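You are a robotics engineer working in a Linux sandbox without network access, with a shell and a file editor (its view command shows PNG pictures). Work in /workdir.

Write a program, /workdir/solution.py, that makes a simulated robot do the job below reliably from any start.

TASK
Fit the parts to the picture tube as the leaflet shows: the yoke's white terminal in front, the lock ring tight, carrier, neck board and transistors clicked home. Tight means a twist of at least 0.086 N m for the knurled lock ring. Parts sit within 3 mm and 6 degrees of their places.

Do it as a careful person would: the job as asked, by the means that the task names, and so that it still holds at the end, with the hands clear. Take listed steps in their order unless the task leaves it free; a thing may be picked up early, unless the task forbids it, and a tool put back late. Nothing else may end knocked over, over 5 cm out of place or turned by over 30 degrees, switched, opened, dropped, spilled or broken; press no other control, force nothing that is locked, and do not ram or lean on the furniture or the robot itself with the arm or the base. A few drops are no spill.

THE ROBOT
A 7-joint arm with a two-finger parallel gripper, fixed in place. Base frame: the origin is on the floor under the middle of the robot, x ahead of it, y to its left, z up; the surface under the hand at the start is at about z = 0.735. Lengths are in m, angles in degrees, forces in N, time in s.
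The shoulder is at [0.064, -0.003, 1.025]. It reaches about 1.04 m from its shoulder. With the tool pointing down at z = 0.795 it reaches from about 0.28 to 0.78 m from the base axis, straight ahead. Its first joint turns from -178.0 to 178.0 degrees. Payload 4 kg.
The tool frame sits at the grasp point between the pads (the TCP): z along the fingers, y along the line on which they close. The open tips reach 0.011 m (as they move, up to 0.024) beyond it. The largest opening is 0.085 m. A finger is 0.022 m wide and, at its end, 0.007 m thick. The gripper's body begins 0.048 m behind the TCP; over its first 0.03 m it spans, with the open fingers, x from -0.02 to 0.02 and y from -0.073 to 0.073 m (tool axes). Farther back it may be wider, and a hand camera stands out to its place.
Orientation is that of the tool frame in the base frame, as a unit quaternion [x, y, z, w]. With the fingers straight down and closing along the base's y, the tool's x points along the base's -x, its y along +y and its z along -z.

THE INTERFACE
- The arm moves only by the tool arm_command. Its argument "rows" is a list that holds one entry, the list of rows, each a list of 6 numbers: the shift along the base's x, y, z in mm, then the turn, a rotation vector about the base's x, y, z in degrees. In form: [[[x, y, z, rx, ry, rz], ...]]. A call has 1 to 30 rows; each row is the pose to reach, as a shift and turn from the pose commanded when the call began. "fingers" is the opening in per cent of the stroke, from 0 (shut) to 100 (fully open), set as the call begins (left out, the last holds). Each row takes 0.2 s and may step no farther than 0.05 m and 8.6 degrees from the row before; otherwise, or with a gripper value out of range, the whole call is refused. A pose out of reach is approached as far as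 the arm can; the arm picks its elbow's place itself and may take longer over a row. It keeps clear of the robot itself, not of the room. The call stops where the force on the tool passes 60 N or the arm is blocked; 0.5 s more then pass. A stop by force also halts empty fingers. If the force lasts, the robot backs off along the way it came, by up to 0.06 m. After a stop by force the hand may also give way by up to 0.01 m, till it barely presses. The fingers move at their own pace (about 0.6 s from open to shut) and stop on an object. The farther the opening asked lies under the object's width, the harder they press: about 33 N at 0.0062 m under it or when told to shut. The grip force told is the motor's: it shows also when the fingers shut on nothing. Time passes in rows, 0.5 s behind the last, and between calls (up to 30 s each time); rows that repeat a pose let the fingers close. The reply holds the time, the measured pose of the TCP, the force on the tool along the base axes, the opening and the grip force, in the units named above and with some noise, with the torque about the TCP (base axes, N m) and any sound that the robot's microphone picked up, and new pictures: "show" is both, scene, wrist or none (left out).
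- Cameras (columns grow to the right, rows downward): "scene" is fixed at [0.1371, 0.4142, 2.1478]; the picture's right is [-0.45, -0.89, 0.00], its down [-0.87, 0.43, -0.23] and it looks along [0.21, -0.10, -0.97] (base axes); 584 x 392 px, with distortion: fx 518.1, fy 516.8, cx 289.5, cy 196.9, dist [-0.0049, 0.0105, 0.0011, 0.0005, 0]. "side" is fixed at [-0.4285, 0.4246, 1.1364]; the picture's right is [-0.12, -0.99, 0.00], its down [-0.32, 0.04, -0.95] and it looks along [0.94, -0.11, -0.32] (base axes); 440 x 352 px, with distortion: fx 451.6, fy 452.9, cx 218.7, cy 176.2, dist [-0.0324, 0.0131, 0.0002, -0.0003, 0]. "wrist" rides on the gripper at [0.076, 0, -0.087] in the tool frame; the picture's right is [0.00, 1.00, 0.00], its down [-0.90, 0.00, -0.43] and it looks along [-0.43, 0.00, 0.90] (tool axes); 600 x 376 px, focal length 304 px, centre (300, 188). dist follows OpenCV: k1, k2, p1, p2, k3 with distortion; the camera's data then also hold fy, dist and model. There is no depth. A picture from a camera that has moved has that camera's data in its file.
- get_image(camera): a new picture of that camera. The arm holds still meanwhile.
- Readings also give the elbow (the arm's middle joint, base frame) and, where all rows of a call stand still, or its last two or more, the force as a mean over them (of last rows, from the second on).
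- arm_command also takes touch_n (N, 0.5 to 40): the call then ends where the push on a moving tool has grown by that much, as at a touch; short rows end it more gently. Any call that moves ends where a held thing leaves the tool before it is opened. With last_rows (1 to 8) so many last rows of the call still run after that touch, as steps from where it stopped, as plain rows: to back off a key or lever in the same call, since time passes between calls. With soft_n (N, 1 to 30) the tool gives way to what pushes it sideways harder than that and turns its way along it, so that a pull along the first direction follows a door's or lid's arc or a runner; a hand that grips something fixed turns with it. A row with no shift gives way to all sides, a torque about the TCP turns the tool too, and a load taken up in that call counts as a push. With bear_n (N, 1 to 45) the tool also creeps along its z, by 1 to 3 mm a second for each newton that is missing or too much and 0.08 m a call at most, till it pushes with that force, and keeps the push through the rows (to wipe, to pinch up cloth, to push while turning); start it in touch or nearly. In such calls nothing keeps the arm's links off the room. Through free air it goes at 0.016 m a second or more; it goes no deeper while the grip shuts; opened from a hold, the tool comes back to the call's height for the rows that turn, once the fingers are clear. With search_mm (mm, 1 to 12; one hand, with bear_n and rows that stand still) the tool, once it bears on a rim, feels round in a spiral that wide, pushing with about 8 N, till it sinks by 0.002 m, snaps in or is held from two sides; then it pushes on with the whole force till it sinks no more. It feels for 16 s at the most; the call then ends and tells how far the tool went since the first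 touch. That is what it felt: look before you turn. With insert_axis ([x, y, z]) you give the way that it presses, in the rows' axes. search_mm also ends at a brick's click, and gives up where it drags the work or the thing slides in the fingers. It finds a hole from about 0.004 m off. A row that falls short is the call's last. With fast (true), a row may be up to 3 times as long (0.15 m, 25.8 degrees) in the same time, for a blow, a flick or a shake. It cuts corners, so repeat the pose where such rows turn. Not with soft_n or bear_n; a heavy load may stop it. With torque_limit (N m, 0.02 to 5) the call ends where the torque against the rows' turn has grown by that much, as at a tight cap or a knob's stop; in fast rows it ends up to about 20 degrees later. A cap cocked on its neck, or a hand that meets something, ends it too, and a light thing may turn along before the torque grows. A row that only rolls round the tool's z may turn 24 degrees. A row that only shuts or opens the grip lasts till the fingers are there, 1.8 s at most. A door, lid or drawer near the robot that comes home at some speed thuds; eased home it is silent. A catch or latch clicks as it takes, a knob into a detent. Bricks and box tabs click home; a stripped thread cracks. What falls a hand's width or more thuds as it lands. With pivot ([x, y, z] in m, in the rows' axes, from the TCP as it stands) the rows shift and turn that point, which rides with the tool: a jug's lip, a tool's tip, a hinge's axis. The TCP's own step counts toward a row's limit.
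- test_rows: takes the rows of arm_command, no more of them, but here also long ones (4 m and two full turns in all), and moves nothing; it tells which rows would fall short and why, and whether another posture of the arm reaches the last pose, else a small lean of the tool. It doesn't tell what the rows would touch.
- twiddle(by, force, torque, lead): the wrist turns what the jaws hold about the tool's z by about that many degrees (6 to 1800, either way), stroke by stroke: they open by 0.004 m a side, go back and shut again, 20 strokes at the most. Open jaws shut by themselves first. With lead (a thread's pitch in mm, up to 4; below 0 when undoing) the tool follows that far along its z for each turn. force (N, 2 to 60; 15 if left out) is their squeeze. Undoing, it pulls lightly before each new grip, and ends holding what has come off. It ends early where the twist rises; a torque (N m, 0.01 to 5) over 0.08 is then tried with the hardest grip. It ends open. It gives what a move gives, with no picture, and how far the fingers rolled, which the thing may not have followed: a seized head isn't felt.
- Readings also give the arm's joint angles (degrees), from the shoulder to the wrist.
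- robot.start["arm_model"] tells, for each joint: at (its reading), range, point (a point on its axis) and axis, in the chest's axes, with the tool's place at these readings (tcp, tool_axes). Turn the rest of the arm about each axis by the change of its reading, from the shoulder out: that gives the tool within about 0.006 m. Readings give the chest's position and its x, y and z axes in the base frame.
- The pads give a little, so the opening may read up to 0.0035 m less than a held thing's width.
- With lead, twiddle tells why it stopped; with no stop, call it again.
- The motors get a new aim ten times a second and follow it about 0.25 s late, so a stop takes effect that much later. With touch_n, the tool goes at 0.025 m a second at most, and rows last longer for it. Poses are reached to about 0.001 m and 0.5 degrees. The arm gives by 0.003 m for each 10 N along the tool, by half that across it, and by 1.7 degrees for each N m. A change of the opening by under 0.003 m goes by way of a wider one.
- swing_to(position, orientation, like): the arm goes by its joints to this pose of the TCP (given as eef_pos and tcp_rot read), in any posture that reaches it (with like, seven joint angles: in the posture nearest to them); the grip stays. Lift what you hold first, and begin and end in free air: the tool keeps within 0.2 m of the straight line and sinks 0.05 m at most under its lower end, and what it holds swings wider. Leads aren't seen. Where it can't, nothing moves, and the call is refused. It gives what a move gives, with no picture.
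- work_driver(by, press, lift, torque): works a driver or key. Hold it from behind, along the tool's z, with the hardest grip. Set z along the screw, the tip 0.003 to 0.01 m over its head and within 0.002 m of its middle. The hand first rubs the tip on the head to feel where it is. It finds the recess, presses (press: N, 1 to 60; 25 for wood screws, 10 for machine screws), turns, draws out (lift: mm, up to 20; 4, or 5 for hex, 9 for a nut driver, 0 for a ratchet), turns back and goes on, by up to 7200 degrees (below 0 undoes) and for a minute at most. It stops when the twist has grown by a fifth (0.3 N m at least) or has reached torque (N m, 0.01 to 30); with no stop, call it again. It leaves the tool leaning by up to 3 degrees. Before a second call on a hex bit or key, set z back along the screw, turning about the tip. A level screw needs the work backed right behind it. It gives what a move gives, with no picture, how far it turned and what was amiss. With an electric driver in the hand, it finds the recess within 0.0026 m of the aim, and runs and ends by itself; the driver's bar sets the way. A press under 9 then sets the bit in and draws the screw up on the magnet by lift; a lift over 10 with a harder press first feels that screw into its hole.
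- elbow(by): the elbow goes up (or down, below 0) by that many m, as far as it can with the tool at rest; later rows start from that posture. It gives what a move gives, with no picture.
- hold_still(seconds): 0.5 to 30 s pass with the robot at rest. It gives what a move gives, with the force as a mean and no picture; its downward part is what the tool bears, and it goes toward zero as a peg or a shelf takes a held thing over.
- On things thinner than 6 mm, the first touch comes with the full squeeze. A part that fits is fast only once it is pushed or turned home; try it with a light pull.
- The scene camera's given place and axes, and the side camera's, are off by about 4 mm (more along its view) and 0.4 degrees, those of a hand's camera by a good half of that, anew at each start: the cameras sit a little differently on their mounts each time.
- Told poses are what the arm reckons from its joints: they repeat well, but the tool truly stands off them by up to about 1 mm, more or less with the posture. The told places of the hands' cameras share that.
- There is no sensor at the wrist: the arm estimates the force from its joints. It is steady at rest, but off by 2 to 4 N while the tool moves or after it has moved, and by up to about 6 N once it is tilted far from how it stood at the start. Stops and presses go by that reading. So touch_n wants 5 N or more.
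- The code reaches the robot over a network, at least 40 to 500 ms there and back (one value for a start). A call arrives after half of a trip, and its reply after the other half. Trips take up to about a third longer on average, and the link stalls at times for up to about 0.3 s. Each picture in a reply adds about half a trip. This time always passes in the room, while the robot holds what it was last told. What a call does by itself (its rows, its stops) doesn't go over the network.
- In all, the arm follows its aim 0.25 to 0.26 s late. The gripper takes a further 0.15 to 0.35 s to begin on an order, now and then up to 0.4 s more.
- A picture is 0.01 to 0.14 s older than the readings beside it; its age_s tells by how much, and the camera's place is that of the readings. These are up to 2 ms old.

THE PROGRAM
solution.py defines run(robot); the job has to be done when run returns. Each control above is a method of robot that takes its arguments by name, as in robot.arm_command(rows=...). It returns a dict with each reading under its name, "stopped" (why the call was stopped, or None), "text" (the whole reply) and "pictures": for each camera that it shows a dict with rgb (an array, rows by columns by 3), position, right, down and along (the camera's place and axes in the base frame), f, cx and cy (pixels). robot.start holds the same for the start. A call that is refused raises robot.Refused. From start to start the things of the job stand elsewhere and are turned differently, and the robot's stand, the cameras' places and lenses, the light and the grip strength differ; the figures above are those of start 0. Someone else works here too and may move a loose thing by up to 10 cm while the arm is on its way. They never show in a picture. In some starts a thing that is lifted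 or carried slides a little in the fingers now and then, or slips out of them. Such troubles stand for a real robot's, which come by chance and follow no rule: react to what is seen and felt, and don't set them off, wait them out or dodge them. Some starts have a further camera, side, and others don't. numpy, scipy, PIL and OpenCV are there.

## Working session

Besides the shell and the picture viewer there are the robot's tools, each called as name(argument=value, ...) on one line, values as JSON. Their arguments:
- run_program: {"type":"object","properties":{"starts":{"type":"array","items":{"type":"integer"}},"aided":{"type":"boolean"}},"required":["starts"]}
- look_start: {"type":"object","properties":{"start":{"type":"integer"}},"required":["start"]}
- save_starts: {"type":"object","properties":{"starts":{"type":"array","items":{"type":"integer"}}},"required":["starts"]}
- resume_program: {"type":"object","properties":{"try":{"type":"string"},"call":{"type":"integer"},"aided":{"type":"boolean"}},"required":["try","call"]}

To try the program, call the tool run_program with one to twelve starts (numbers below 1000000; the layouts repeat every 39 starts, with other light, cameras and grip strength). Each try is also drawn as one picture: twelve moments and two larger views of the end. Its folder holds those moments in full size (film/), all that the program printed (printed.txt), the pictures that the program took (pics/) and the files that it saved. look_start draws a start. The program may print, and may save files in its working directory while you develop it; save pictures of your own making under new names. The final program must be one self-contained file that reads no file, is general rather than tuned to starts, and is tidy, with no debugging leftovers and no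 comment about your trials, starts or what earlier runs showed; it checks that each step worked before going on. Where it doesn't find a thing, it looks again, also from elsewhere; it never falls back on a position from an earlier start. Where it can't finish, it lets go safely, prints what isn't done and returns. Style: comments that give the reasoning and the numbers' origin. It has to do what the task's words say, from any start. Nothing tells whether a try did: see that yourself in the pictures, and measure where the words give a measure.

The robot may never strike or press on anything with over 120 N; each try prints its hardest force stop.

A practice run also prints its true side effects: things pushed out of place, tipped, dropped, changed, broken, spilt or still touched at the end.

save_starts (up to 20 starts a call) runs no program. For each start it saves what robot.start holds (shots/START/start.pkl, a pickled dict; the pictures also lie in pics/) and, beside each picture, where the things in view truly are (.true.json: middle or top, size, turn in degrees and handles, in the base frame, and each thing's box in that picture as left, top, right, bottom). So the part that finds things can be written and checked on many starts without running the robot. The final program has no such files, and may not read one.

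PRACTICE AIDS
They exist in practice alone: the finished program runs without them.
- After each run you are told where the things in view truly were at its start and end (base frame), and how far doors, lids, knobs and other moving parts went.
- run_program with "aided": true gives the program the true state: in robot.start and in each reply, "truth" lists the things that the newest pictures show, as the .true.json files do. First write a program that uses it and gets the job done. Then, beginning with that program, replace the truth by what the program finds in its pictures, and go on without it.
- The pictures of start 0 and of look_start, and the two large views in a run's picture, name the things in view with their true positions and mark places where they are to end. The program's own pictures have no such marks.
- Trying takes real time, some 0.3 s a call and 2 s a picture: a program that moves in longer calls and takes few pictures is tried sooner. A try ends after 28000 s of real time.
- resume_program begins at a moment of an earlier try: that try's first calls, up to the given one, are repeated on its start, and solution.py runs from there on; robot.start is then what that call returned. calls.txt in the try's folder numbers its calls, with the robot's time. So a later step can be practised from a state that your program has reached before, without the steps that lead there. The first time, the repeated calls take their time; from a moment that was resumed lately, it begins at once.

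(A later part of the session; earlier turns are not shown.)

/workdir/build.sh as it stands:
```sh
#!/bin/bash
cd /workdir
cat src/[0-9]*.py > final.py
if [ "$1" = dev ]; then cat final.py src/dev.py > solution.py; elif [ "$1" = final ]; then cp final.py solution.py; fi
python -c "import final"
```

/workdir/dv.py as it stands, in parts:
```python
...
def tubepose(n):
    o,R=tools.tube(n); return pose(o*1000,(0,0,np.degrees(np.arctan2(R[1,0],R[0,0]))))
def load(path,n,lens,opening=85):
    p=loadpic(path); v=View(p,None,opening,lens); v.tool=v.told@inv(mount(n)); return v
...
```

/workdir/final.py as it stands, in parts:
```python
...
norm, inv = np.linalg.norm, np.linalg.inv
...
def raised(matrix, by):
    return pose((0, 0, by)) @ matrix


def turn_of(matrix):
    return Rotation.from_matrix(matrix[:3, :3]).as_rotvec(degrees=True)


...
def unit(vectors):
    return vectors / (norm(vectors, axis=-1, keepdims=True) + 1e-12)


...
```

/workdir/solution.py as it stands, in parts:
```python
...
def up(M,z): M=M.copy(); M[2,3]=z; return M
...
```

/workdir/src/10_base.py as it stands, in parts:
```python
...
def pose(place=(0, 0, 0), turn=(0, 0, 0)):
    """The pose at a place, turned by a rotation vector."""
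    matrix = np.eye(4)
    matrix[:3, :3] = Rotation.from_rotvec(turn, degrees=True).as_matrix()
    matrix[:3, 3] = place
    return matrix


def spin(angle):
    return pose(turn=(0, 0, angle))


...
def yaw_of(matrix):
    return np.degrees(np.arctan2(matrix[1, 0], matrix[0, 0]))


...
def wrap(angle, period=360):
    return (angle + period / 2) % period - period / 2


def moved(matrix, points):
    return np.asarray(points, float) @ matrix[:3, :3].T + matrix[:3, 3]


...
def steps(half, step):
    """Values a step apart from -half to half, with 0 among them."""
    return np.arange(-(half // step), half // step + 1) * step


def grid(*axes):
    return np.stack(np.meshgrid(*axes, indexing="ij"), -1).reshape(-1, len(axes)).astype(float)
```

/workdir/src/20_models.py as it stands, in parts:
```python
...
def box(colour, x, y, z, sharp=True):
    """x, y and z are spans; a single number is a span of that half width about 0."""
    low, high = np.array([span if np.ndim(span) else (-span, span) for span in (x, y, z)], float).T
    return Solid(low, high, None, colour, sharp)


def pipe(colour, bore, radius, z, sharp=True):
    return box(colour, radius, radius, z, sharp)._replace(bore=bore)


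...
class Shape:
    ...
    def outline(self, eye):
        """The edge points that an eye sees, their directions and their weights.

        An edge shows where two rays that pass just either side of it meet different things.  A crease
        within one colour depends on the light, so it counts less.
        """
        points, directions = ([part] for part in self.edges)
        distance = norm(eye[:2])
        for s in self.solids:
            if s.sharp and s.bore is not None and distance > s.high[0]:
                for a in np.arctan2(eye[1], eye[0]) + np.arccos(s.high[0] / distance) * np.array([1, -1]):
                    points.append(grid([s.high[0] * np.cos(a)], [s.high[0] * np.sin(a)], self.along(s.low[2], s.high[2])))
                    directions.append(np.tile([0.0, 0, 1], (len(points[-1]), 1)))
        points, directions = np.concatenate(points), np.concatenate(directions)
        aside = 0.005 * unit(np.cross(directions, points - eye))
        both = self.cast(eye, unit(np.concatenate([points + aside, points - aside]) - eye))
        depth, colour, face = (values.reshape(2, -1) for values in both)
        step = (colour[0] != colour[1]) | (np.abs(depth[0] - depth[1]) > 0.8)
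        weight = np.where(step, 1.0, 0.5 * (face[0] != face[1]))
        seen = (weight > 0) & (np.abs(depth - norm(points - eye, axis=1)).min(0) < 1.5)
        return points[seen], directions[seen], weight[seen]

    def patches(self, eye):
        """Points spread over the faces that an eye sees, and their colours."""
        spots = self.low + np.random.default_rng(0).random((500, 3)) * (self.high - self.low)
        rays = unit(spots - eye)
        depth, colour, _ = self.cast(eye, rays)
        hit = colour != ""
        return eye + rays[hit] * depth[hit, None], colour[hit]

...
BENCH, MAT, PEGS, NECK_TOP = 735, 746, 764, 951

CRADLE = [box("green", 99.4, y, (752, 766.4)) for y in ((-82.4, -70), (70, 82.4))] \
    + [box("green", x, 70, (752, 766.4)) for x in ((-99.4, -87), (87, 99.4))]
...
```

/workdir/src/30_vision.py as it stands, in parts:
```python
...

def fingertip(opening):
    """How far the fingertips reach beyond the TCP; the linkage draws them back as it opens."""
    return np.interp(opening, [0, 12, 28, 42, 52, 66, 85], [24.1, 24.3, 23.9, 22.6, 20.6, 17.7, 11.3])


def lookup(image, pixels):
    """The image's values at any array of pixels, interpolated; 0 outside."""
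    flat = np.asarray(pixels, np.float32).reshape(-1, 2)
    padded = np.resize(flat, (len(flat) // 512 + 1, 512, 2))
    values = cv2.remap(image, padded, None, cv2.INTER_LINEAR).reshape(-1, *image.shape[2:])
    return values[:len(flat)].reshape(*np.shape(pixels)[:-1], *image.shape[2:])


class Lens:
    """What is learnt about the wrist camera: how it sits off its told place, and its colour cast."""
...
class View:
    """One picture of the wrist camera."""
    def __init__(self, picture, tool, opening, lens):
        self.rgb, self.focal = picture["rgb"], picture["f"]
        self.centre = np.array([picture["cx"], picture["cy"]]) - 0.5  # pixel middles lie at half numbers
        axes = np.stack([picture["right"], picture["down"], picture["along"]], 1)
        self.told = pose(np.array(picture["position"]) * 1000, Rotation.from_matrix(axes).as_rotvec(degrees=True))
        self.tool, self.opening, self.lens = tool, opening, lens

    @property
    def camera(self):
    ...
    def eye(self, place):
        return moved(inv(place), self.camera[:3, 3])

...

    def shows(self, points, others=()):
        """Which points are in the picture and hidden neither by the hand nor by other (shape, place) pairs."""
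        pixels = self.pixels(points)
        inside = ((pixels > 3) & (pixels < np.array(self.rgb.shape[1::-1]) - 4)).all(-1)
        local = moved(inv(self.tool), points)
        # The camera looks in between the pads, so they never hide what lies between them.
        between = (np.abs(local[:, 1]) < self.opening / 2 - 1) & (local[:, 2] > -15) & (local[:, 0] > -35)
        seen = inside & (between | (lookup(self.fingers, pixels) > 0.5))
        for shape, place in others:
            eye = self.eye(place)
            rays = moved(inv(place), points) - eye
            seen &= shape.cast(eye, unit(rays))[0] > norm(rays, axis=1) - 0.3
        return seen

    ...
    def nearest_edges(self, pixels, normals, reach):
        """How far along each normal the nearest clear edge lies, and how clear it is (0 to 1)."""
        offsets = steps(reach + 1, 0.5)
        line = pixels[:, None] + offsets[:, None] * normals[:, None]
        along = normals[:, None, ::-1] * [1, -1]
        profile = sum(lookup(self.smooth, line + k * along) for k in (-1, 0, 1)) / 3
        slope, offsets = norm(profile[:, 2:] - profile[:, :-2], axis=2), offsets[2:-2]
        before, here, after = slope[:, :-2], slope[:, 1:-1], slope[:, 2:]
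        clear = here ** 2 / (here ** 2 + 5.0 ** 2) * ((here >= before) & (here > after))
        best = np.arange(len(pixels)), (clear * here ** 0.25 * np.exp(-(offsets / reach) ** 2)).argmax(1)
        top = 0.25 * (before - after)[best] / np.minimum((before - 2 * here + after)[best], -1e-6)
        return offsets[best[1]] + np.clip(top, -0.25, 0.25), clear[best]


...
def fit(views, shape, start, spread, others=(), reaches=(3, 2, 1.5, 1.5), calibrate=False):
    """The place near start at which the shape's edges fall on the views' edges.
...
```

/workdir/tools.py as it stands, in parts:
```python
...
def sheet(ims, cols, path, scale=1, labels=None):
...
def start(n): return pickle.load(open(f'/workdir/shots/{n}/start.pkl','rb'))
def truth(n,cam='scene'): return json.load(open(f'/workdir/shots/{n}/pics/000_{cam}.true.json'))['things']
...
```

View /workdir/tmp/a.png

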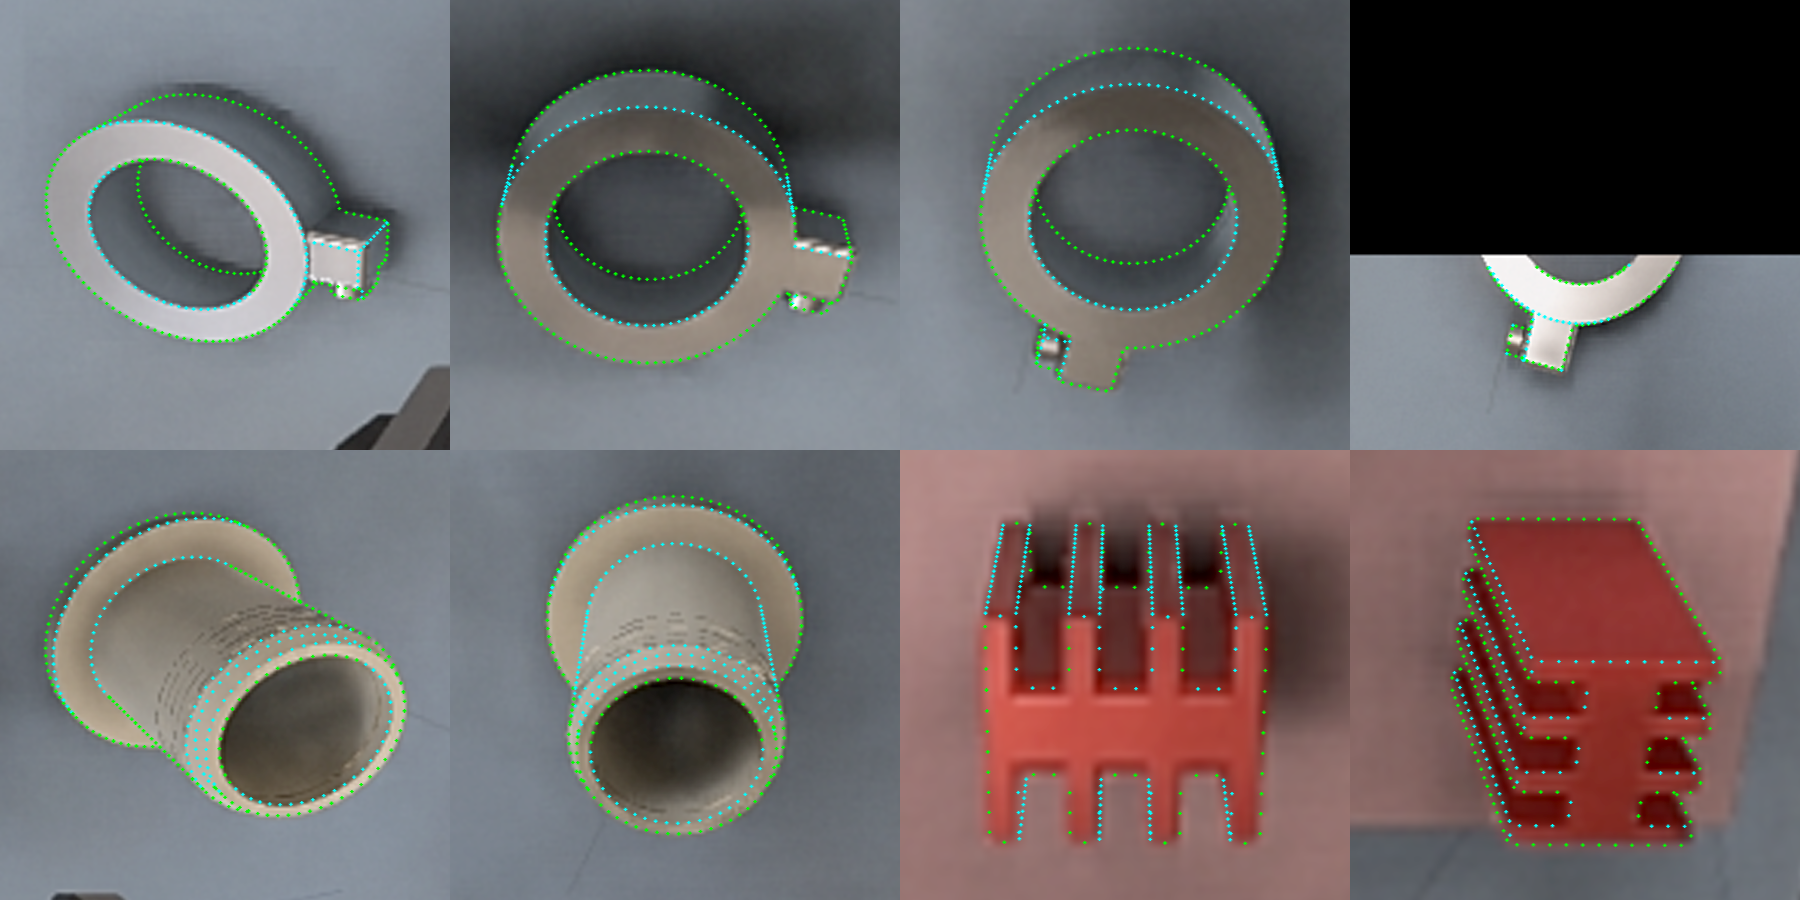

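```bash
cd /workdir; python - <<'EOF'
import re
s=open('src/20_models.py').read()
s=s[:s.index('CRADLE =')]+'''CRADLE = [box("green", 99.4, 82.4, (752, 766.4)), box("glass", 84, 68, (766, 790), False)]
NECK = [pipe("glass", 0, 11.2, (838, 939.5)), box("black", 5.25, 3.85, (940, NECK_TOP))]
TUBE = Shape(*CRADLE, *NECK, spacing=3)
MAT_SHAPE = Shape(box("mat", 430, 187.5, (BENCH, MAT)), spacing=12)

YOKE = Shape(pipe("cream", 22, 32, (2, 5)),
             *[pipe("copper", 11.5, 28 - 1.2 * k, (5 + 4.7 * k, 9.7 + 4.7 * k), False) for k in range(4)],
             pipe("black", 11.5, 23, (23.7, 42.6)), pipe("cream", 11.5, 21, (42.6, 46)),
             box("white", 12, (-27.4, -22), (26, 39)))
CLAMP = Shape(pipe("metal", 11.6, 17, (0, 10)), box("metal", (15, 23.8), 3.3, (0, 10)),
              box("metal", (19, 23.3), (-6.1, -3), (2.4, 7.6)), spacing=1.5)
CARRIER = Shape(pipe("cream", 11.5, 21, (0, 4)), pipe("cream", 11.5, 14.4, (4, 39)), pipe("cream", 11.5, 13.2, (39, 42)))
SPACER = Shape(pipe("white", 14.8, 21, (0, 3)))
LOCK_RING = Shape(pipe("orange", 14.8, 21, (0, 10)))
BOARD = Shape(box("board", 33, 26, (10.4, 12)), pipe("black", 0, 11, (0, 10.4), False),
              box("black", 14.5, (16, 24), (12, 21.3)),
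              *[box("black", (x - 6.55, x + 6.55), (-10.1, -1.9), (12, 18.2)) for x in (-22, 0, 22)],
              *[box(colour, (x - 8, x + 8), (-24, -18), (12, 12.1))
                for colour, x in (("red", -22), ("green", 0), ("blue", 22))])


def magnet_ring(colour):
    return Shape(pipe(colour, 14.8, 21, (0, 3)),
                 *[box(colour, 3.75, y, (0, 3)) for y in ((-27, -20), (20, 27))], spacing=1.5)


def transistor(colour):
    """Four fins on a web; the plug under them is 6 mm long."""
    fins = [box(colour, (x - 0.75, x + 0.75), 5.9, (6, 26)) for x in np.linspace(-6.2, 6.2, 4)]
    return Shape(*fins, box(colour, 6.2, 2.2, (6, 26)), box(colour, 4.5, 2, (0, 6), False), spacing=1.5)


'''
open('src/20_models.py','w').write(s)
EOF
./build.sh; cat > t2.py <<'EOF'
from dv import *
def find_mat(picture):
    cell, half = 5.0, 1000
    xs = steps(half, cell)
    camera = np.stack([picture["right"], picture["down"], picture["along"]])
    local = (grid(xs + 400, xs, [MAT]) - np.array(picture["position"]) * 1000) @ camera.T
    lens = np.array([[picture["f"], 0, picture["cx"]], [0, picture.get("fy", picture["f"]), picture["cy"]], [0, 0, 1]])
    pixels = cv2.projectPoints(local, np.zeros(3), np.zeros(3), lens, np.array(picture.get("dist", np.zeros(5)), float))[0]
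    rgb = lookup(picture["rgb"].astype(np.float32), pixels.reshape(len(xs), len(xs), 2) - 0.5) + 20
    blue = np.log(rgb[..., 2] / rgb[..., 0]) 
    blue = np.clip(blue,-0.25,0.25)
    best = (-9,)
    for yaw in range(-90, 90, 2):
        turned = cv2.getRotationMatrix2D((len(xs) // 2, len(xs) // 2), -yaw, 1)
        level = cv2.warpAffine(blue, turned, blue.shape)
        inner, mid, outer = (cv2.boxFilter(level, -1, (75 + 2*k, 173 + 2*k), normalize=False) for k in (-6, 0, 6))
        score = ((mid - inner)/(75*173-63*161) - (outer - mid)/(87*185-75*173))
        i, j = np.unravel_index(score.argmax(), score.shape)
        best = max(best, (score[i, j], yaw, xs[i], xs[j]))
    score, yaw, x, y = best
    place = pose((400, 0, 0), (0, 0, yaw)) @ pose((x, y, 0))
    if (place[:2,3]-[60,0])@place[:2,1] < 0: place = place @ spin(180)
    return place, score
for n in range(39):
    s=tools.start(n); TF=tubepose(n); t=time.time()
    M,sc=find_mat(s['pictures']['scene']); D=inv(TF)@M
    T=tools.truth(n); c=[t for t in T if 'clamp' in t['name']][0]; cc=np.array(c['centre'])*1000
    d=sorted((round(norm((np.array(t['centre'])*1000-cc)[:2])),t['name'][:10]) for t in T if t is not c)[:2]
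    print(n,round(float(sc),2),D[:2,3].round(),round(yaw_of(D)),'| clamp',moved(inv(TF),cc).round(),round(wrap(c['yaw']-yaw_of(TF))),c['tilt'],round(norm(cc[:2]-[60,0])),d)
EOF
python t2.py
```

```text
0 0.28 [ -6. -54.] 0 | clamp [209.  93. 751.] -162 0 664 [(74, 'knurled lo'), (162, 'neck board')]
1 0.29 [ -6. -51.] 1 | clamp [210.  66. 751.] -87 0 631 [(61, 'knurled lo'), (137, 'ring carri')]
2 0.28 [ -0. -68.] 1 | clamp [165.  91. 751.] 93 0 635 [(98, 'knurled lo'), (172, 'deflection')]
3 0.23 [ -4. -51.] 1 | clamp [ 329. -175.  751.] 171 0 505 [(78, 'green gun '), (131, 'ring carri')]
4 0.26 [  2. -58.] -1 | clamp [437. -34. 748.] -134 26 644 [(73, 'red gun tr'), (103, 'green gun ')]
5 0.28 [  9. -58.] 1 | clamp [176.  54. 751.] -13 0 636 [(93, 'knurled lo'), (135, 'deflection')]
6 0.25 [ -8. -55.] -1 | clamp [257. 140. 749.] -149 32 714 [(95, 'knurled lo'), (153, 'neck board')]
7 0.35 [ -2. -55.] -1 | clamp [208.  30. 751.] 133 0 686 [(62, 'knurled lo'), (108, 'ring carri')]
8 0.24 [ -5. -57.] 0 | clamp [171.  75. 751.] -146 0 575 [(102, 'knurled lo'), (156, 'deflection')]
9 0.3 [ -3. -66.] -1 | clamp [148.  50. 751.] 98 0 640 [(106, 'knurled lo'), (135, 'deflection')]
10 0.3 [ 10. -57.] 0 | clamp [ 433. -114.  750.] 128 35 562 [(68, 'green gun '), (107, 'red gun tr')]
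11 0.32 [  4. -52.] -1 | clamp [ 357. -200.  751.] 90 0 516 [(93, 'green gun '), (166, 'ring carri')]
12 0.27 [ -7. -54.] -1 | clamp [ 397. -165.  751.] 152 0 547 [(66, 'green gun '), (137, 'red gun tr')]
13 0.25 [  3. -52.] -1 | clamp [144.  96. 751.] 96 0 697 [(138, 'knurled lo'), (173, 'picture tu')]
14 0.27 [ -1. -58.] 1 | clamp [199.  92. 751.] -124 0 756 [(82, 'knurled lo'), (165, 'ring carri')]
15 0.28 [  9. -56.] -1 | clamp [491.  51. 740.] 94 0 858 [(126, 'neck board'), (153, 'red gun tr')]
16 0.37 [ -6. -46.] -1 | clamp [442. -80. 747.] 8 22 745 [(82, 'green gun '), (90, 'red gun tr')]
17 0.3 [ -5. -55.] 0 | clamp [166.  88. 751.] 142 0 731 [(111, 'knurled lo'), (170, 'deflection')]
18 0.3 [  0. -63.] 1 | clamp [144.  71. 751.] 63 0 708 [(126, 'knurled lo'), (155, 'deflection')]
19 0.31 [  4. -60.] 1 | clamp [366. 113. 751.] -135 0 847 [(68, 'neck board'), (119, 'knurled lo')]
20 0.25 [ -3. -47.] -1 | clamp [157.  72. 751.] -91 0 607 [(115, 'knurled lo'), (156, 'deflection')]
21 0.35 [ -6. -62.] 1 | clamp [426. -14. 751.] 164 0 746 [(63, 'red gun tr'), (84, 'neck board')]
22 0.3 [ -8. -54.] 1 | clamp [199.  86. 751.] -107 0 723 [(81, 'knurled lo'), (161, 'ring carri')]
23 0.28 [  5. -52.] 0 | clamp [270. 134. 751.] 130 0 673 [(89, 'knurled lo'), (123, 'neck board')]
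24 0.3 [  4. -62.] 1 | clamp [180.  86. 751.] -156 0 653 [(96, 'knurled lo'), (166, 'deflection')]
25 0.27 [  7. -65.] -1 | clamp [379. 117. 751.] -20 0 726 [(74, 'neck board'), (133, 'knurled lo')]
26 0.32 [  5. -57.] 0 | clamp [184.  81. 751.] 72 0 566 [(91, 'knurled lo'), (161, 'deflection')]
27 0.34 [ -8. -58.] 1 | clamp [  -1. -130.  751.] -81 0 485 [(130, 'picture tu'), (184, 'blue magne')]
28 0.36 [ -6. -63.] 1 | clamp [441. -22. 747.] -38 24 773 [(77, 'red gun tr'), (102, 'neck board')]
29 0.27 [ -8. -48.] -1 | clamp [465.  59. 740.] -148 0 694 [(101, 'neck board'), (134, 'red gun tr')]
30 0.29 [  1. -57.] 0 | clamp [340. 114. 751.] 132 0 799 [(71, 'neck board'), (114, 'knurled lo')]
31 0.26 [ -5. -47.] 0 | clamp [ 366. -162.  751.] 148 0 480 [(54, 'green gun '), (130, 'red gun tr')]
32 0.31 [-14. -69.] -1 | clamp [288. 126. 751.] 177 0 801 [(84, 'knurled lo'), (112, 'neck board')]
33 0.33 [ -3. -52.] -1 | clamp [331. 113. 751.] -14 0 765 [(79, 'neck board'), (92, 'knurled lo')]
34 0.32 [ -1. -57.] 1 | clamp [440. -44. 746.] -48 27 700 [(76, 'red gun tr'), (99, 'green gun ')]
35 0.33 [  3. -53.] 1 | clamp [423. 107. 751.] -102 0 782 [(85, 'neck board'), (147, 'knurled lo')]
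36 0.25 [ -1. -61.] 1 | clamp [383. 115. 751.] 97 0 810 [(72, 'neck board'), (135, 'knurled lo')]
37 0.31 [ -3. -49.] 1 | clamp [163.  57. 751.] 6 0 686 [(105, 'knurled lo'), (139, 'deflection')]
38 0.21 [ -2. -53.] 1 | clamp [ 381. -168.  751.] 14 0 570 [(61, 'green gun '), (136, 'red gun tr')]
```

```bash
cd /workdir; ls runs/010_start2/film; python -c "
from tools import *
fs=sorted(glob.glob('runs/010_start2/film/*.png'))
ims=[np.array(Image.open(f).convert('RGB')) for f in fs]
print([i.shape for i in ims][:14])
sheet([ims[i] for i in (1,3,5,7)],2,'tmp/a.png',1.3)
"
```

```text
00_0s.png
01_25s.png
02_44s.png
03_73s.png
04_95s.png
05_121s.png
06_151s.png
07_192s.png
08_229s.png
09_286s.png
10_384s.png
11_451s.png
[(400, 640, 3), (400, 640, 3), (400, 640, 3), (400, 640, 3), (400, 640, 3), (400, 640, 3), (400, 640, 3), (400, 640, 3), (400, 640, 3), (400, 640, 3), (400, 640, 3), (400, 640, 3)]
```

View /workdir/tmp/a.png

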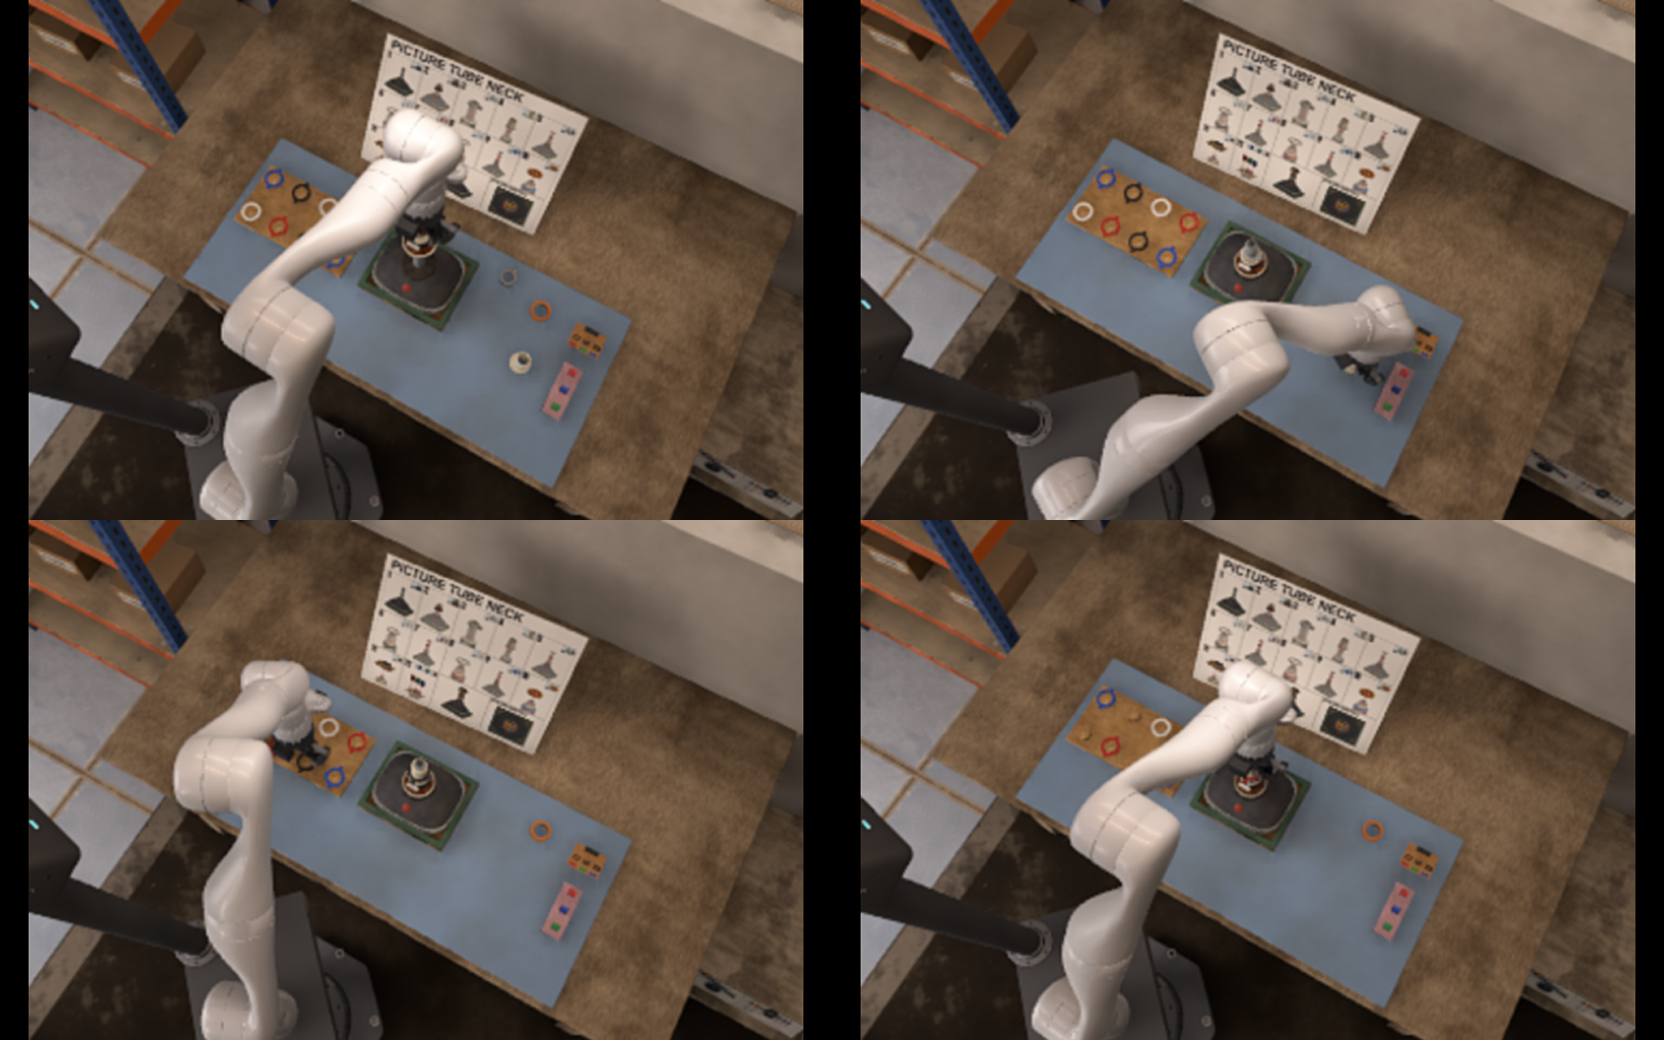

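```bash
cd /workdir; python - <<'EOF'
from dv import *
for n in range(39):
    s=tools.start(n); print(n,moved(inv(tubepose(n)),np.array(s['eef_pos'])*1000).round(),np.round(s['joint angles']),end=' | ' if n%2==0 else '\n')
EOF
cat >> src/30_vision.py <<'EOF'
def support(views, shape, place, others=()):
    """The weight of the shape's edge points that meet an edge in the views, and the weight of all that show."""
    met = shown = 0
    for view in views:
        points, weights, normals = view.outline(shape, place, others)
        pixels = view.pixels(moved(place, points))
        off, clear = view.nearest_edges(pixels, normals, 1.5)
        met += weights @ (np.exp(-(off / 0.9) ** 2) * np.sqrt(clear * np.maximum(view.grain(pixels, normals, 0), 0)))
        shown += weights.sum()
    return met, shown


def tint(view, shape, place, shifts, others=()):
    """How well the picture's colours suit the shape (0 to 1), for each shift of its place."""
    points, colours = shape.patches(view.eye(place))
    points = moved(place, points)
    seen = view.shows(points, others)
    shares = [lookup(view.likeness(colour), view.pixels(points[seen & (colours == colour)][:40] + shifts[:, None])).mean(1)
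              for colour in sorted(set(colours[seen]))]
    return np.mean(shares, 0) if shares else np.zeros(len(shifts))


def merit(views, shape, place, others=()):
    """How sure it is (0 to 1) that the shape is at this place: it needs both its edges and its colours."""
    met, shown = support(views, shape, place, others)
    colour = np.mean([tint(view, shape, place, np.zeros((1, 3)), others)[0] for view in views])
    # The 10 keeps a sliver that shows beside a finger from passing for the whole part.
    return met / (shown + 10) * np.clip(0.2 + 1.3 * colour, 0, 1)


def scan(view, shape, seeds, shifts, step, others=()):
    """Tries every seed pose at every shift (a grid with this step); gives each seed's best place, best first."""
    found = []
    for seed in seeds:
        points, weights, normals = view.outline(shape, seed, others)
        if len(points) < 12:
            continue
        some = slice(None, None, len(points) // 200 + 1)
        blur = round(0.4 * step * view.focal / norm(view.eye(seed) - shape.middle))
        edges = view.grain(view.pixels(moved(seed, points[some]) + shifts[:, None]), normals[some], blur)
        score = edges @ weights[some] / (weights[some].sum() + 10) + 0.3 * tint(view, shape, seed, shifts, others)
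        found.append((score.max(), pose(shifts[score.argmax()]) @ seed))
    return [place for _, place in sorted(found, key=lambda entry: -entry[0])]


def best_fit(views, shape, starts, spread, others=()):
    """Fits from each start; gives the best place and its merit."""
    places = [fit(views, shape, start, spread, others) for start in starts]
    return max(((place, merit(views, shape, place, others)) for place in places),
               key=lambda entry: entry[1], default=(None, 0))


def find_mat(picture):
    """The mat's rough place from the overhead camera, and how clearly it stands out.

    The mat is the one large oblong that is bluer than the wood round it.
    """
    cell = 5
    span = steps(1000, cell)
    axes = np.stack([picture["right"], picture["down"], picture["along"]])
    local = (grid(span + 400, span, [MAT]) - np.array(picture["position"]) * 1000) @ axes.T
    matrix = np.array([[picture["f"], 0, picture["cx"]], [0, picture.get("fy", picture["f"]), picture["cy"]], [0, 0, 1]])
    pixels = cv2.projectPoints(local, np.zeros(3), np.zeros(3), matrix, np.array(picture.get("dist", [0] * 5), float))[0]
    rgb = lookup(picture["rgb"].astype(np.float32), pixels.reshape(len(span), len(span), 2)) + 20
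    blue = np.clip(np.log(rgb[..., 2] / rgb[..., 0]), -0.25, 0.25)
    sizes = [np.round(2 * MAT_SHAPE.high[1::-1] / cell).astype(int) + 12 * k for k in (-1, 0, 1)]
    best = (-np.inf,)
    for yaw in range(-90, 90, 2):
        level = cv2.warpAffine(blue, cv2.getRotationMatrix2D((len(span) // 2,) * 2, -yaw, 1), blue.shape)
        sums = np.diff([cv2.boxFilter(level, -1, tuple(size), normalize=False) for size in sizes], axis=0)
        inside, outside = sums / np.diff(np.prod(sizes, 1))[:, None, None]  # two bands along the mat's edge
        i, j = np.unravel_index((inside - outside).argmax(), blue.shape)
        best = max(best, (inside[i, j] - outside[i, j], yaw, span[i], span[j]))
    contrast, yaw, x, y = best
    place = pose((400, 0, 0), (0, 0, yaw)) @ pose((x, y, 0))
    return place @ spin(180 * (place[:2, 3] @ place[:2, 1] < 0)), contrast


EOF
python - <<'EOF'
s=open('/workdir/src/30_vision.py').read()
s=s.replace('''        self.tool, self.opening, self.lens = tool, opening, lens
''','''        self.tool, self.opening, self.lens = tool, opening, lens
        self.maps = {}
''')
s=s.replace('''    def shows(self, points''','''    def grain(self, pixels, normals, blur):
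        """From 1 where a clear edge runs across the normal to -1 where one runs along it."""
        if blur not in self.maps:
            dx, dy = (cv2.Sobel(self.smooth, -1, *order) / 8 for order in ((1, 0), (0, 1)))
            xx, yy, xy = (cv2.GaussianBlur((a * b).sum(2), (0, 0), 0.6) for a, b in ((dx, dx), (dy, dy), (dx, dy)))
            doubled = np.dstack([xx - yy, 2 * xy]) / (xx + yy + FAINT ** 2)[..., None]
            self.maps[blur] = cv2.GaussianBlur(doubled, (0, 0), blur) * np.sqrt(1 + blur / 2, dtype=np.float32) if blur else doubled
        x, y = normals.T
        return (lookup(self.maps[blur], pixels) * np.stack([x * x - y * y, 2 * x * y], 1)).sum(-1)

    def likeness(self, colour):
        """A map of how well each pixel suits a colour (0 to 1); shade and gloss change its strength, not its hue."""
        if colour not in self.maps:
            self.maps[colour] = np.ones(self.rgb.shape[:2], np.float32)
        return self.maps[colour]

    def shows(self, points''')
s=s.replace("clear = here ** 2 / (here ** 2 + 5.0 ** 2)","clear = here ** 2 / (here ** 2 + FAINT ** 2)")
s=s.replace('''def fingertip(opening):''','''FAINT = 4.0  # the slope, in levels a pixel, at which an edge stands out from the grain of a picture


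def fingertip(opening):''')
open('/workdir/src/30_vision.py','w').write(s)
s=open('/workdir/src/20_models.py').read()
s=s.replace("weight = np.where(step, 1.0, 0.5 * (face[0] != face[1]))","weight = np.where(step, 1.0, 0.7 * (face[0] != face[1]))")
open('/workdir/src/20_models.py','w').write(s)
EOF
cat > src/40_arm.py <<'EOF'
# --------------------------------------------------------------------------------------------- arm

# From the arm's model: its first two axes meet here, the links are 420 and 314 long, and the wrist's
# middle lies 310 behind the TCP.  712 of the full 734 keeps the elbow bent.
SHOULDER, UPPER_ARM, FOREARM, HAND, STRETCH = np.array([60.0, 0, 1025]), 420, 314, 310, 712
DOWN = pose(turn=(180, 0, 0))  # fingers down, camera toward +x


class Setback(Exception):
    """A step did not work; the reason is the message."""


def bearing(place):
    return np.degrees(np.arctan2(place[1] - SHOULDER[1], place[0] - SHOULDER[0]))


def split(tool):
    """The tool's lean off the vertical (a rotation vector) and its roll: 0 with the camera on the far side."""
    axis = np.cross([0, 0, -1], tool[:3, 2])
    lean = unit(axis) * np.degrees(np.arctan2(norm(axis), -tool[2, 2]))
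    return lean, wrap(yaw_of(pose(turn=-lean) @ tool) - bearing(tool[:3, 3]))


def join(place, lean, roll):
    return pose(place, lean) @ spin(roll + bearing(place)) @ DOWN


def to_wrist(tool):
    return tool[:3, 3] - HAND * tool[:3, 2] - SHOULDER


def reachable(tool):
    """Whether the elbow, the sixth joint (117 degrees) and the seventh (175) all keep off their ends."""
    wrist = to_wrist(tool)
    length = norm(wrist)
    if not 260 < length <= STRETCH or abs(split(tool)[1]) > 150:
        return False
    rise = np.arcsin(wrist[2] / length) - np.arccos((length ** 2 + FOREARM ** 2 - UPPER_ARM ** 2) / (2 * length * FOREARM))
    return np.array([*np.cos(rise) * unit(wrist[:2]), np.sin(rise)]) @ tool[:3, 2] > np.cos(np.radians(110))


def within_reach(tool):
    """The same place, with the fingers pointing outward as far as it takes to reach it."""
    lean, tool = spin(bearing(tool[:3, 3])), tool.copy()
    outward = (lean @ pose(turn=(0, -0.5, 0)) @ inv(lean))[:3, :3]
    for _ in range(100):
        if norm(to_wrist(tool)) <= STRETCH:
            break
        tool[:3, :3] = outward @ tool[:3, :3]
    return tool


def route(start, goals, step=40):
    """Poses from start through the goals.  The roll never passes 180, where the seventh joint ends."""
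    poses = []
    for goal in goals:
        first, last = (np.array([*tool[:3, 3], *split(tool)[0], split(tool)[1]]) for tool in (start, goal))
        turn = abs(last[6] - first[6]) + norm(last[3:6] - first[3:6]) + abs(bearing(last) - bearing(first))
        for between in np.linspace(first, last, int(max(norm(last[:3] - first[:3]) / step, turn / 6)) + 2)[1:]:
            poses.append(within_reach(join(between[:3], between[3:6], between[6])))
        start = goal
    return poses


class Arm:
    """The robot's controls in terms of poses."""

    def __init__(self, robot):
        self.robot, self.lens, self.clicks = robot, Lens(), 0
        self.note(robot.start, True)

    def note(self, reply, adrift):
        """Takes in a reply; adrift says that the commanded pose is now the measured one."""
        self.reply, self.opening = reply, reply["width"] * 1000
        self.tool = pose(np.array(reply["eef_pos"]) * 1000, Rotation.from_quat(reply["tcp_rot"]).as_rotvec(degrees=True))
        self.clicks += any(line.startswith("heard") and ("snap" in line or "click" in line)
                           for line in reply["text"].splitlines())
        if adrift:
            self.aim = self.tool.copy()

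    def send(self, poses, look=False, **options):
        """Runs through the poses; tells whether it got to the last."""
        while poses:
            # A call takes 30 rows, and a rotation vector is only unambiguous under 180 degrees.
            turns = [turn_of(tool @ inv(self.aim)) for tool in poses[:30]]
            count = next((k for k, turn in enumerate(turns) if k and norm(turn) > 160), len(turns))
            rows = [[*map(float, tool[:3, 3] - self.aim[:3, 3]), *map(float, turn)] for tool, turn in zip(poses, turns[:count])]
            last, poses = poses[count - 1], poses[count:]
            reply = self.robot.arm_command(rows=[rows], show="wrist" if look and not poses else "none", **options)
            short = bool(reply["stopped"]) or "out of reach" in reply["text"]
            self.aim = last
            self.note(reply, short)
            if short:
                return False
        return True

    def move(self, *goals, opening=None, step=40, **options):
        """A move through free air, with one more row at the end for the arm to come to rest."""
        if opening is not None:
            options["fingers"] = min(100.0, opening / 0.85)
        poses = route(self.aim, goals, step)
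        if not self.send(poses + poses[-1:], **options):
            raise Setback(self.reply["stopped"] or "a pose was out of reach")

    def settle(self, goal):
        """The joints stick by up to 1 mm; aiming past the goal by most of the miss brings that under 0.4."""
        for _ in range(3):
            miss = goal[:3, 3] - self.tool[:3, 3]
            if norm(miss[:2]) < 0.4:
                break
            self.send([pose(0.7 * miss) @ self.aim] * 2)

    def feel(self, shift, force, **options):
        """Goes slowly by a shift, and no farther than to a touch of this force; tells whether it touched."""
        count = int(np.clip(np.ceil(norm(shift) / 2), 1, 30))
        return not self.send([pose(np.array(shift) * (k + 1) / count) @ self.aim for k in range(count)], touch_n=force, **options)

    def set_fingers(self, opening, **options):
        self.send([self.aim] * 4, fingers=min(100.0, opening / 0.85), **options)

    def swing(self, tool):
        """Goes to a pose in the plain posture, elbow up and no joint wound up."""
        like = [bearing(tool[:3, 3]), 30, 0, 65, 0, 85, split(tool)[1]]
        self.note(self.robot.swing_to(position=list(tool[:3, 3] / 1000), like=[float(angle) for angle in like],
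                                      orientation=list(Rotation.from_matrix(tool[:3, :3]).as_quat())), True)

    def view(self):
        """The wrist picture that came with the last reply, or else a new one."""
        if "wrist" not in self.reply["pictures"]:
            self.send([self.aim], look=True)
        return View(self.reply["pictures"]["wrist"], self.tool, self.opening, self.lens)


EOF
cat > /tmp/job.py <<'EOF'
FLAT = [3, 3, 0.01, 0.01, 0.01, 3]
def run(robot):
    import pickle
    arm = Arm(robot); rec=[]
    def view(tag):
        v=arm.view(); rec.append((tag,arm.reply['pictures']['wrist'],arm.tool,arm.opening,arm.reply.get('truth'),arm.reply['joint angles'])); return v
    mat, contrast = find_mat(robot.start["pictures"]["scene"])
    tube = mat @ pose((0, 55, 0))
    over = lambda x,y,z,h: tube @ pose((x,y,z),(0,0,90+h)) @ DOWN
    arm.move(raised(arm.aim, 1070 - arm.aim[2,3]), opening=85)
    arm.swing(within_reach(over(0,0,1070,0)))
    v = view('first')
    place, m = best_fit([v], TUBE, scan(v, TUBE, [tube @ spin(a) for a in steps(6, 2)], grid(steps(45, 3), steps(45, 3), [0]), 3)[:3], FLAT)
    print('tube', m, place[:3,3]); tube = place
    views=[v]
    for h in (0,-90,90):
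        arm.move(over(0,0,1000,h), look=True); views.append(view('cal'))
    arm.move(over(0,-70,1010,0), look=True); views.append(view('cal'))
    for x,y in ((-270,-40),(180,-40),(330,-40)):
        arm.move(over(x,y,1000,0),over(x,y,950,0), look=True); view('survey'); arm.move(over(x,y,1000,0))
    pickle.dump((robot.start['truth'],mat,tube,rec),open('rec.pkl','wb'))
EOF
./build.sh; cat final.py /tmp/job.py > solution.py; python - <<'EOF'
from dv import *
L=Lens()
for n in (5,):
  V={int(f[-13:-10]):load(f,5,L) for f in sorted(glob.glob('runs/004_start5/pics/*wrist.png'))}
  for k in (4,5,2):
    v=V[k]; tube=tubepose(5)@pose((20,-17,0),(0,0,2)); t=time.time()
    place, m = best_fit([v], TUBE, scan(v, TUBE, [tube @ spin(a) for a in steps(6, 2)], grid(steps(45, 3), steps(45, 3), [0]), 3)[:3], [3,3,.01,.01,.01,3])
    print(m,(inv(tubepose(5))@place)[:3,3],time.time()-t)
EOF
```

```text
0 [-113.  -92. 1043.] [ 50.  16.   0.  89.   0.  76. 131.] | 1 [ -70. -175. 1115.] [ 48.   3.  -0.  91.   0.  86. 132.]
2 [  95. -128. 1062.] [  2.  16. -35.  87.  10.  79. 143.] | 3 [  24. -106. 1117.] [ 24.  14. -14.  78.   3.  89. 142.]
4 [ -44. -153. 1093.] [ 62.  16.   2.  79.  -1.  85. 120.] | 5 [ -35. -148. 1079.] [ 54.  15.   0.  83.  -0.  82. 126.]
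6 [  30. -108. 1122.] [ 33.  13.  -6.  77.   1.  90. 142.] | 7 [-153. -205. 1061.] [ 60.  17.  -3.  84.   1.  79. 117.]
8 [-319.  -24. 1026.] [ 14.  28. -26.  76.  12.  79. 140.] | 9 [ 300. -303. 1093.] [  19.   16.   36.   82.   -9.   85. -164.]
10 [ -60.  -49. 1062.] [-37.  23. -62.  88.  20.  82. 154.] | 11 [ 254. -305. 1063.] [119. -41.  77.  96.  40.  94. 137.]
12 [ 161. -184. 1066.] [  0.  16. -33.  87.   9.  80. 146.] | 13 [  98. -203. 1069.] [-24.  24. -64.  86.  22.  84. 140.]
14 [-277. -301. 1108.] [ 75.   6.  -1.  89.   0.  85. 104.] | 15 [-151. -280. 1113.] [ 61.   4.  -0.  90.   0.  86. 119.]
16 [ 258. -394. 1064.] [   6.   13.   22.   89.   -5.   79. -163.] | 17 [   3. -139. 1093.] [ 33.  22.  -9.  70.   4.  88. 139.]
18 [ 260. -363. 1082.] [  16.   14.   31.   86.   -7.   82. -164.] | 19 [ 251. -271. 1022.] [-33.  35. -61.  80.  30.  82. 153.]
20 [-206. -198. 1120.] [ 75.   6.  -0.  87.   0.  87. 105.] | 21 [ 160. -242. 1088.] [-34.  22. -62.  83.  19.  86. 152.]
22 [ 245. -184. 1090.] [ -6.  29. -42.  67.  19.  91. 148.] | 23 [-247.  -96. 1014.] [ -2.  18. -38.  96.  11.  70. 142.]
24 [-235. -112. 1081.] [ 64.  17.  -3.  80.   1.  83. 113.] | 25 [ -88. -123. 1083.] [ 58.  13.  -3.  84.   1.  82. 119.]
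26 [ 142.  -76. 1055.] [  15.   17.   52.   91.  -14.   79. -142.] | 27 [  45. -212. 1122.] [ 26.  14. -12.  77.   3.  90. 143.]
28 [ 225. -332. 1060.] [126. -45.  79.  91.  44.  97. 135.] | 29 [ 190. -125. 1030.] [ -0.  18. -38.  92.  12.  74. 140.]
30 [ 134. -264. 1086.] [-49.  32. -90.  89.  32.  91. 139.] | 31 [ 124.  -71. 1094.] [  -2.   13.   25.   84.   -5.   84. -153.]
32 [-278. -227. 1019.] [ 75.  20.  -3.  87.   1.  73. 102.] | 33 [ 125. -188. 1033.] [-35.  25. -64.  92.  23.  78. 148.]
34 [-230. -152. 1014.] [ 66.  14.  -1.  97.   0.  69. 112.] | 35 [-307. -283. 1090.] [95. 16.  1. 79. -0. 85. 86.]
36 [-223.  -94. 1048.] [ 58.  17.   0.  86.  -0.  77. 122.] | 37 [  78. -208. 1108.] [ 32.  14.  -7.  80.   2.  87. 142.]
38 [-140. -153. 1078.] [ 59.  16.  -2.  82.   0.  82. 120.] | 0.4849789936382859 [-0.54 -0.27  0.  ] 0.1699542999267578
0.5415033538272176 [-2.53 -0.74  0.  ] 0.2149066925048828
0.7593917584803517 [-0.95 -0.39  0.  ] 0.17377901077270508
```

```bash
cd /workdir; sed -i 's/arm.move(raised(arm.aim, 1070 - arm.aim\[2,3\]), opening=85)/arm.move(raised(arm.aim, max(0,1050 - arm.aim[2,3])), opening=85)/' /tmp/job.py; cat final.py /tmp/job.py > solution.py
```

```text
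(no output)
```

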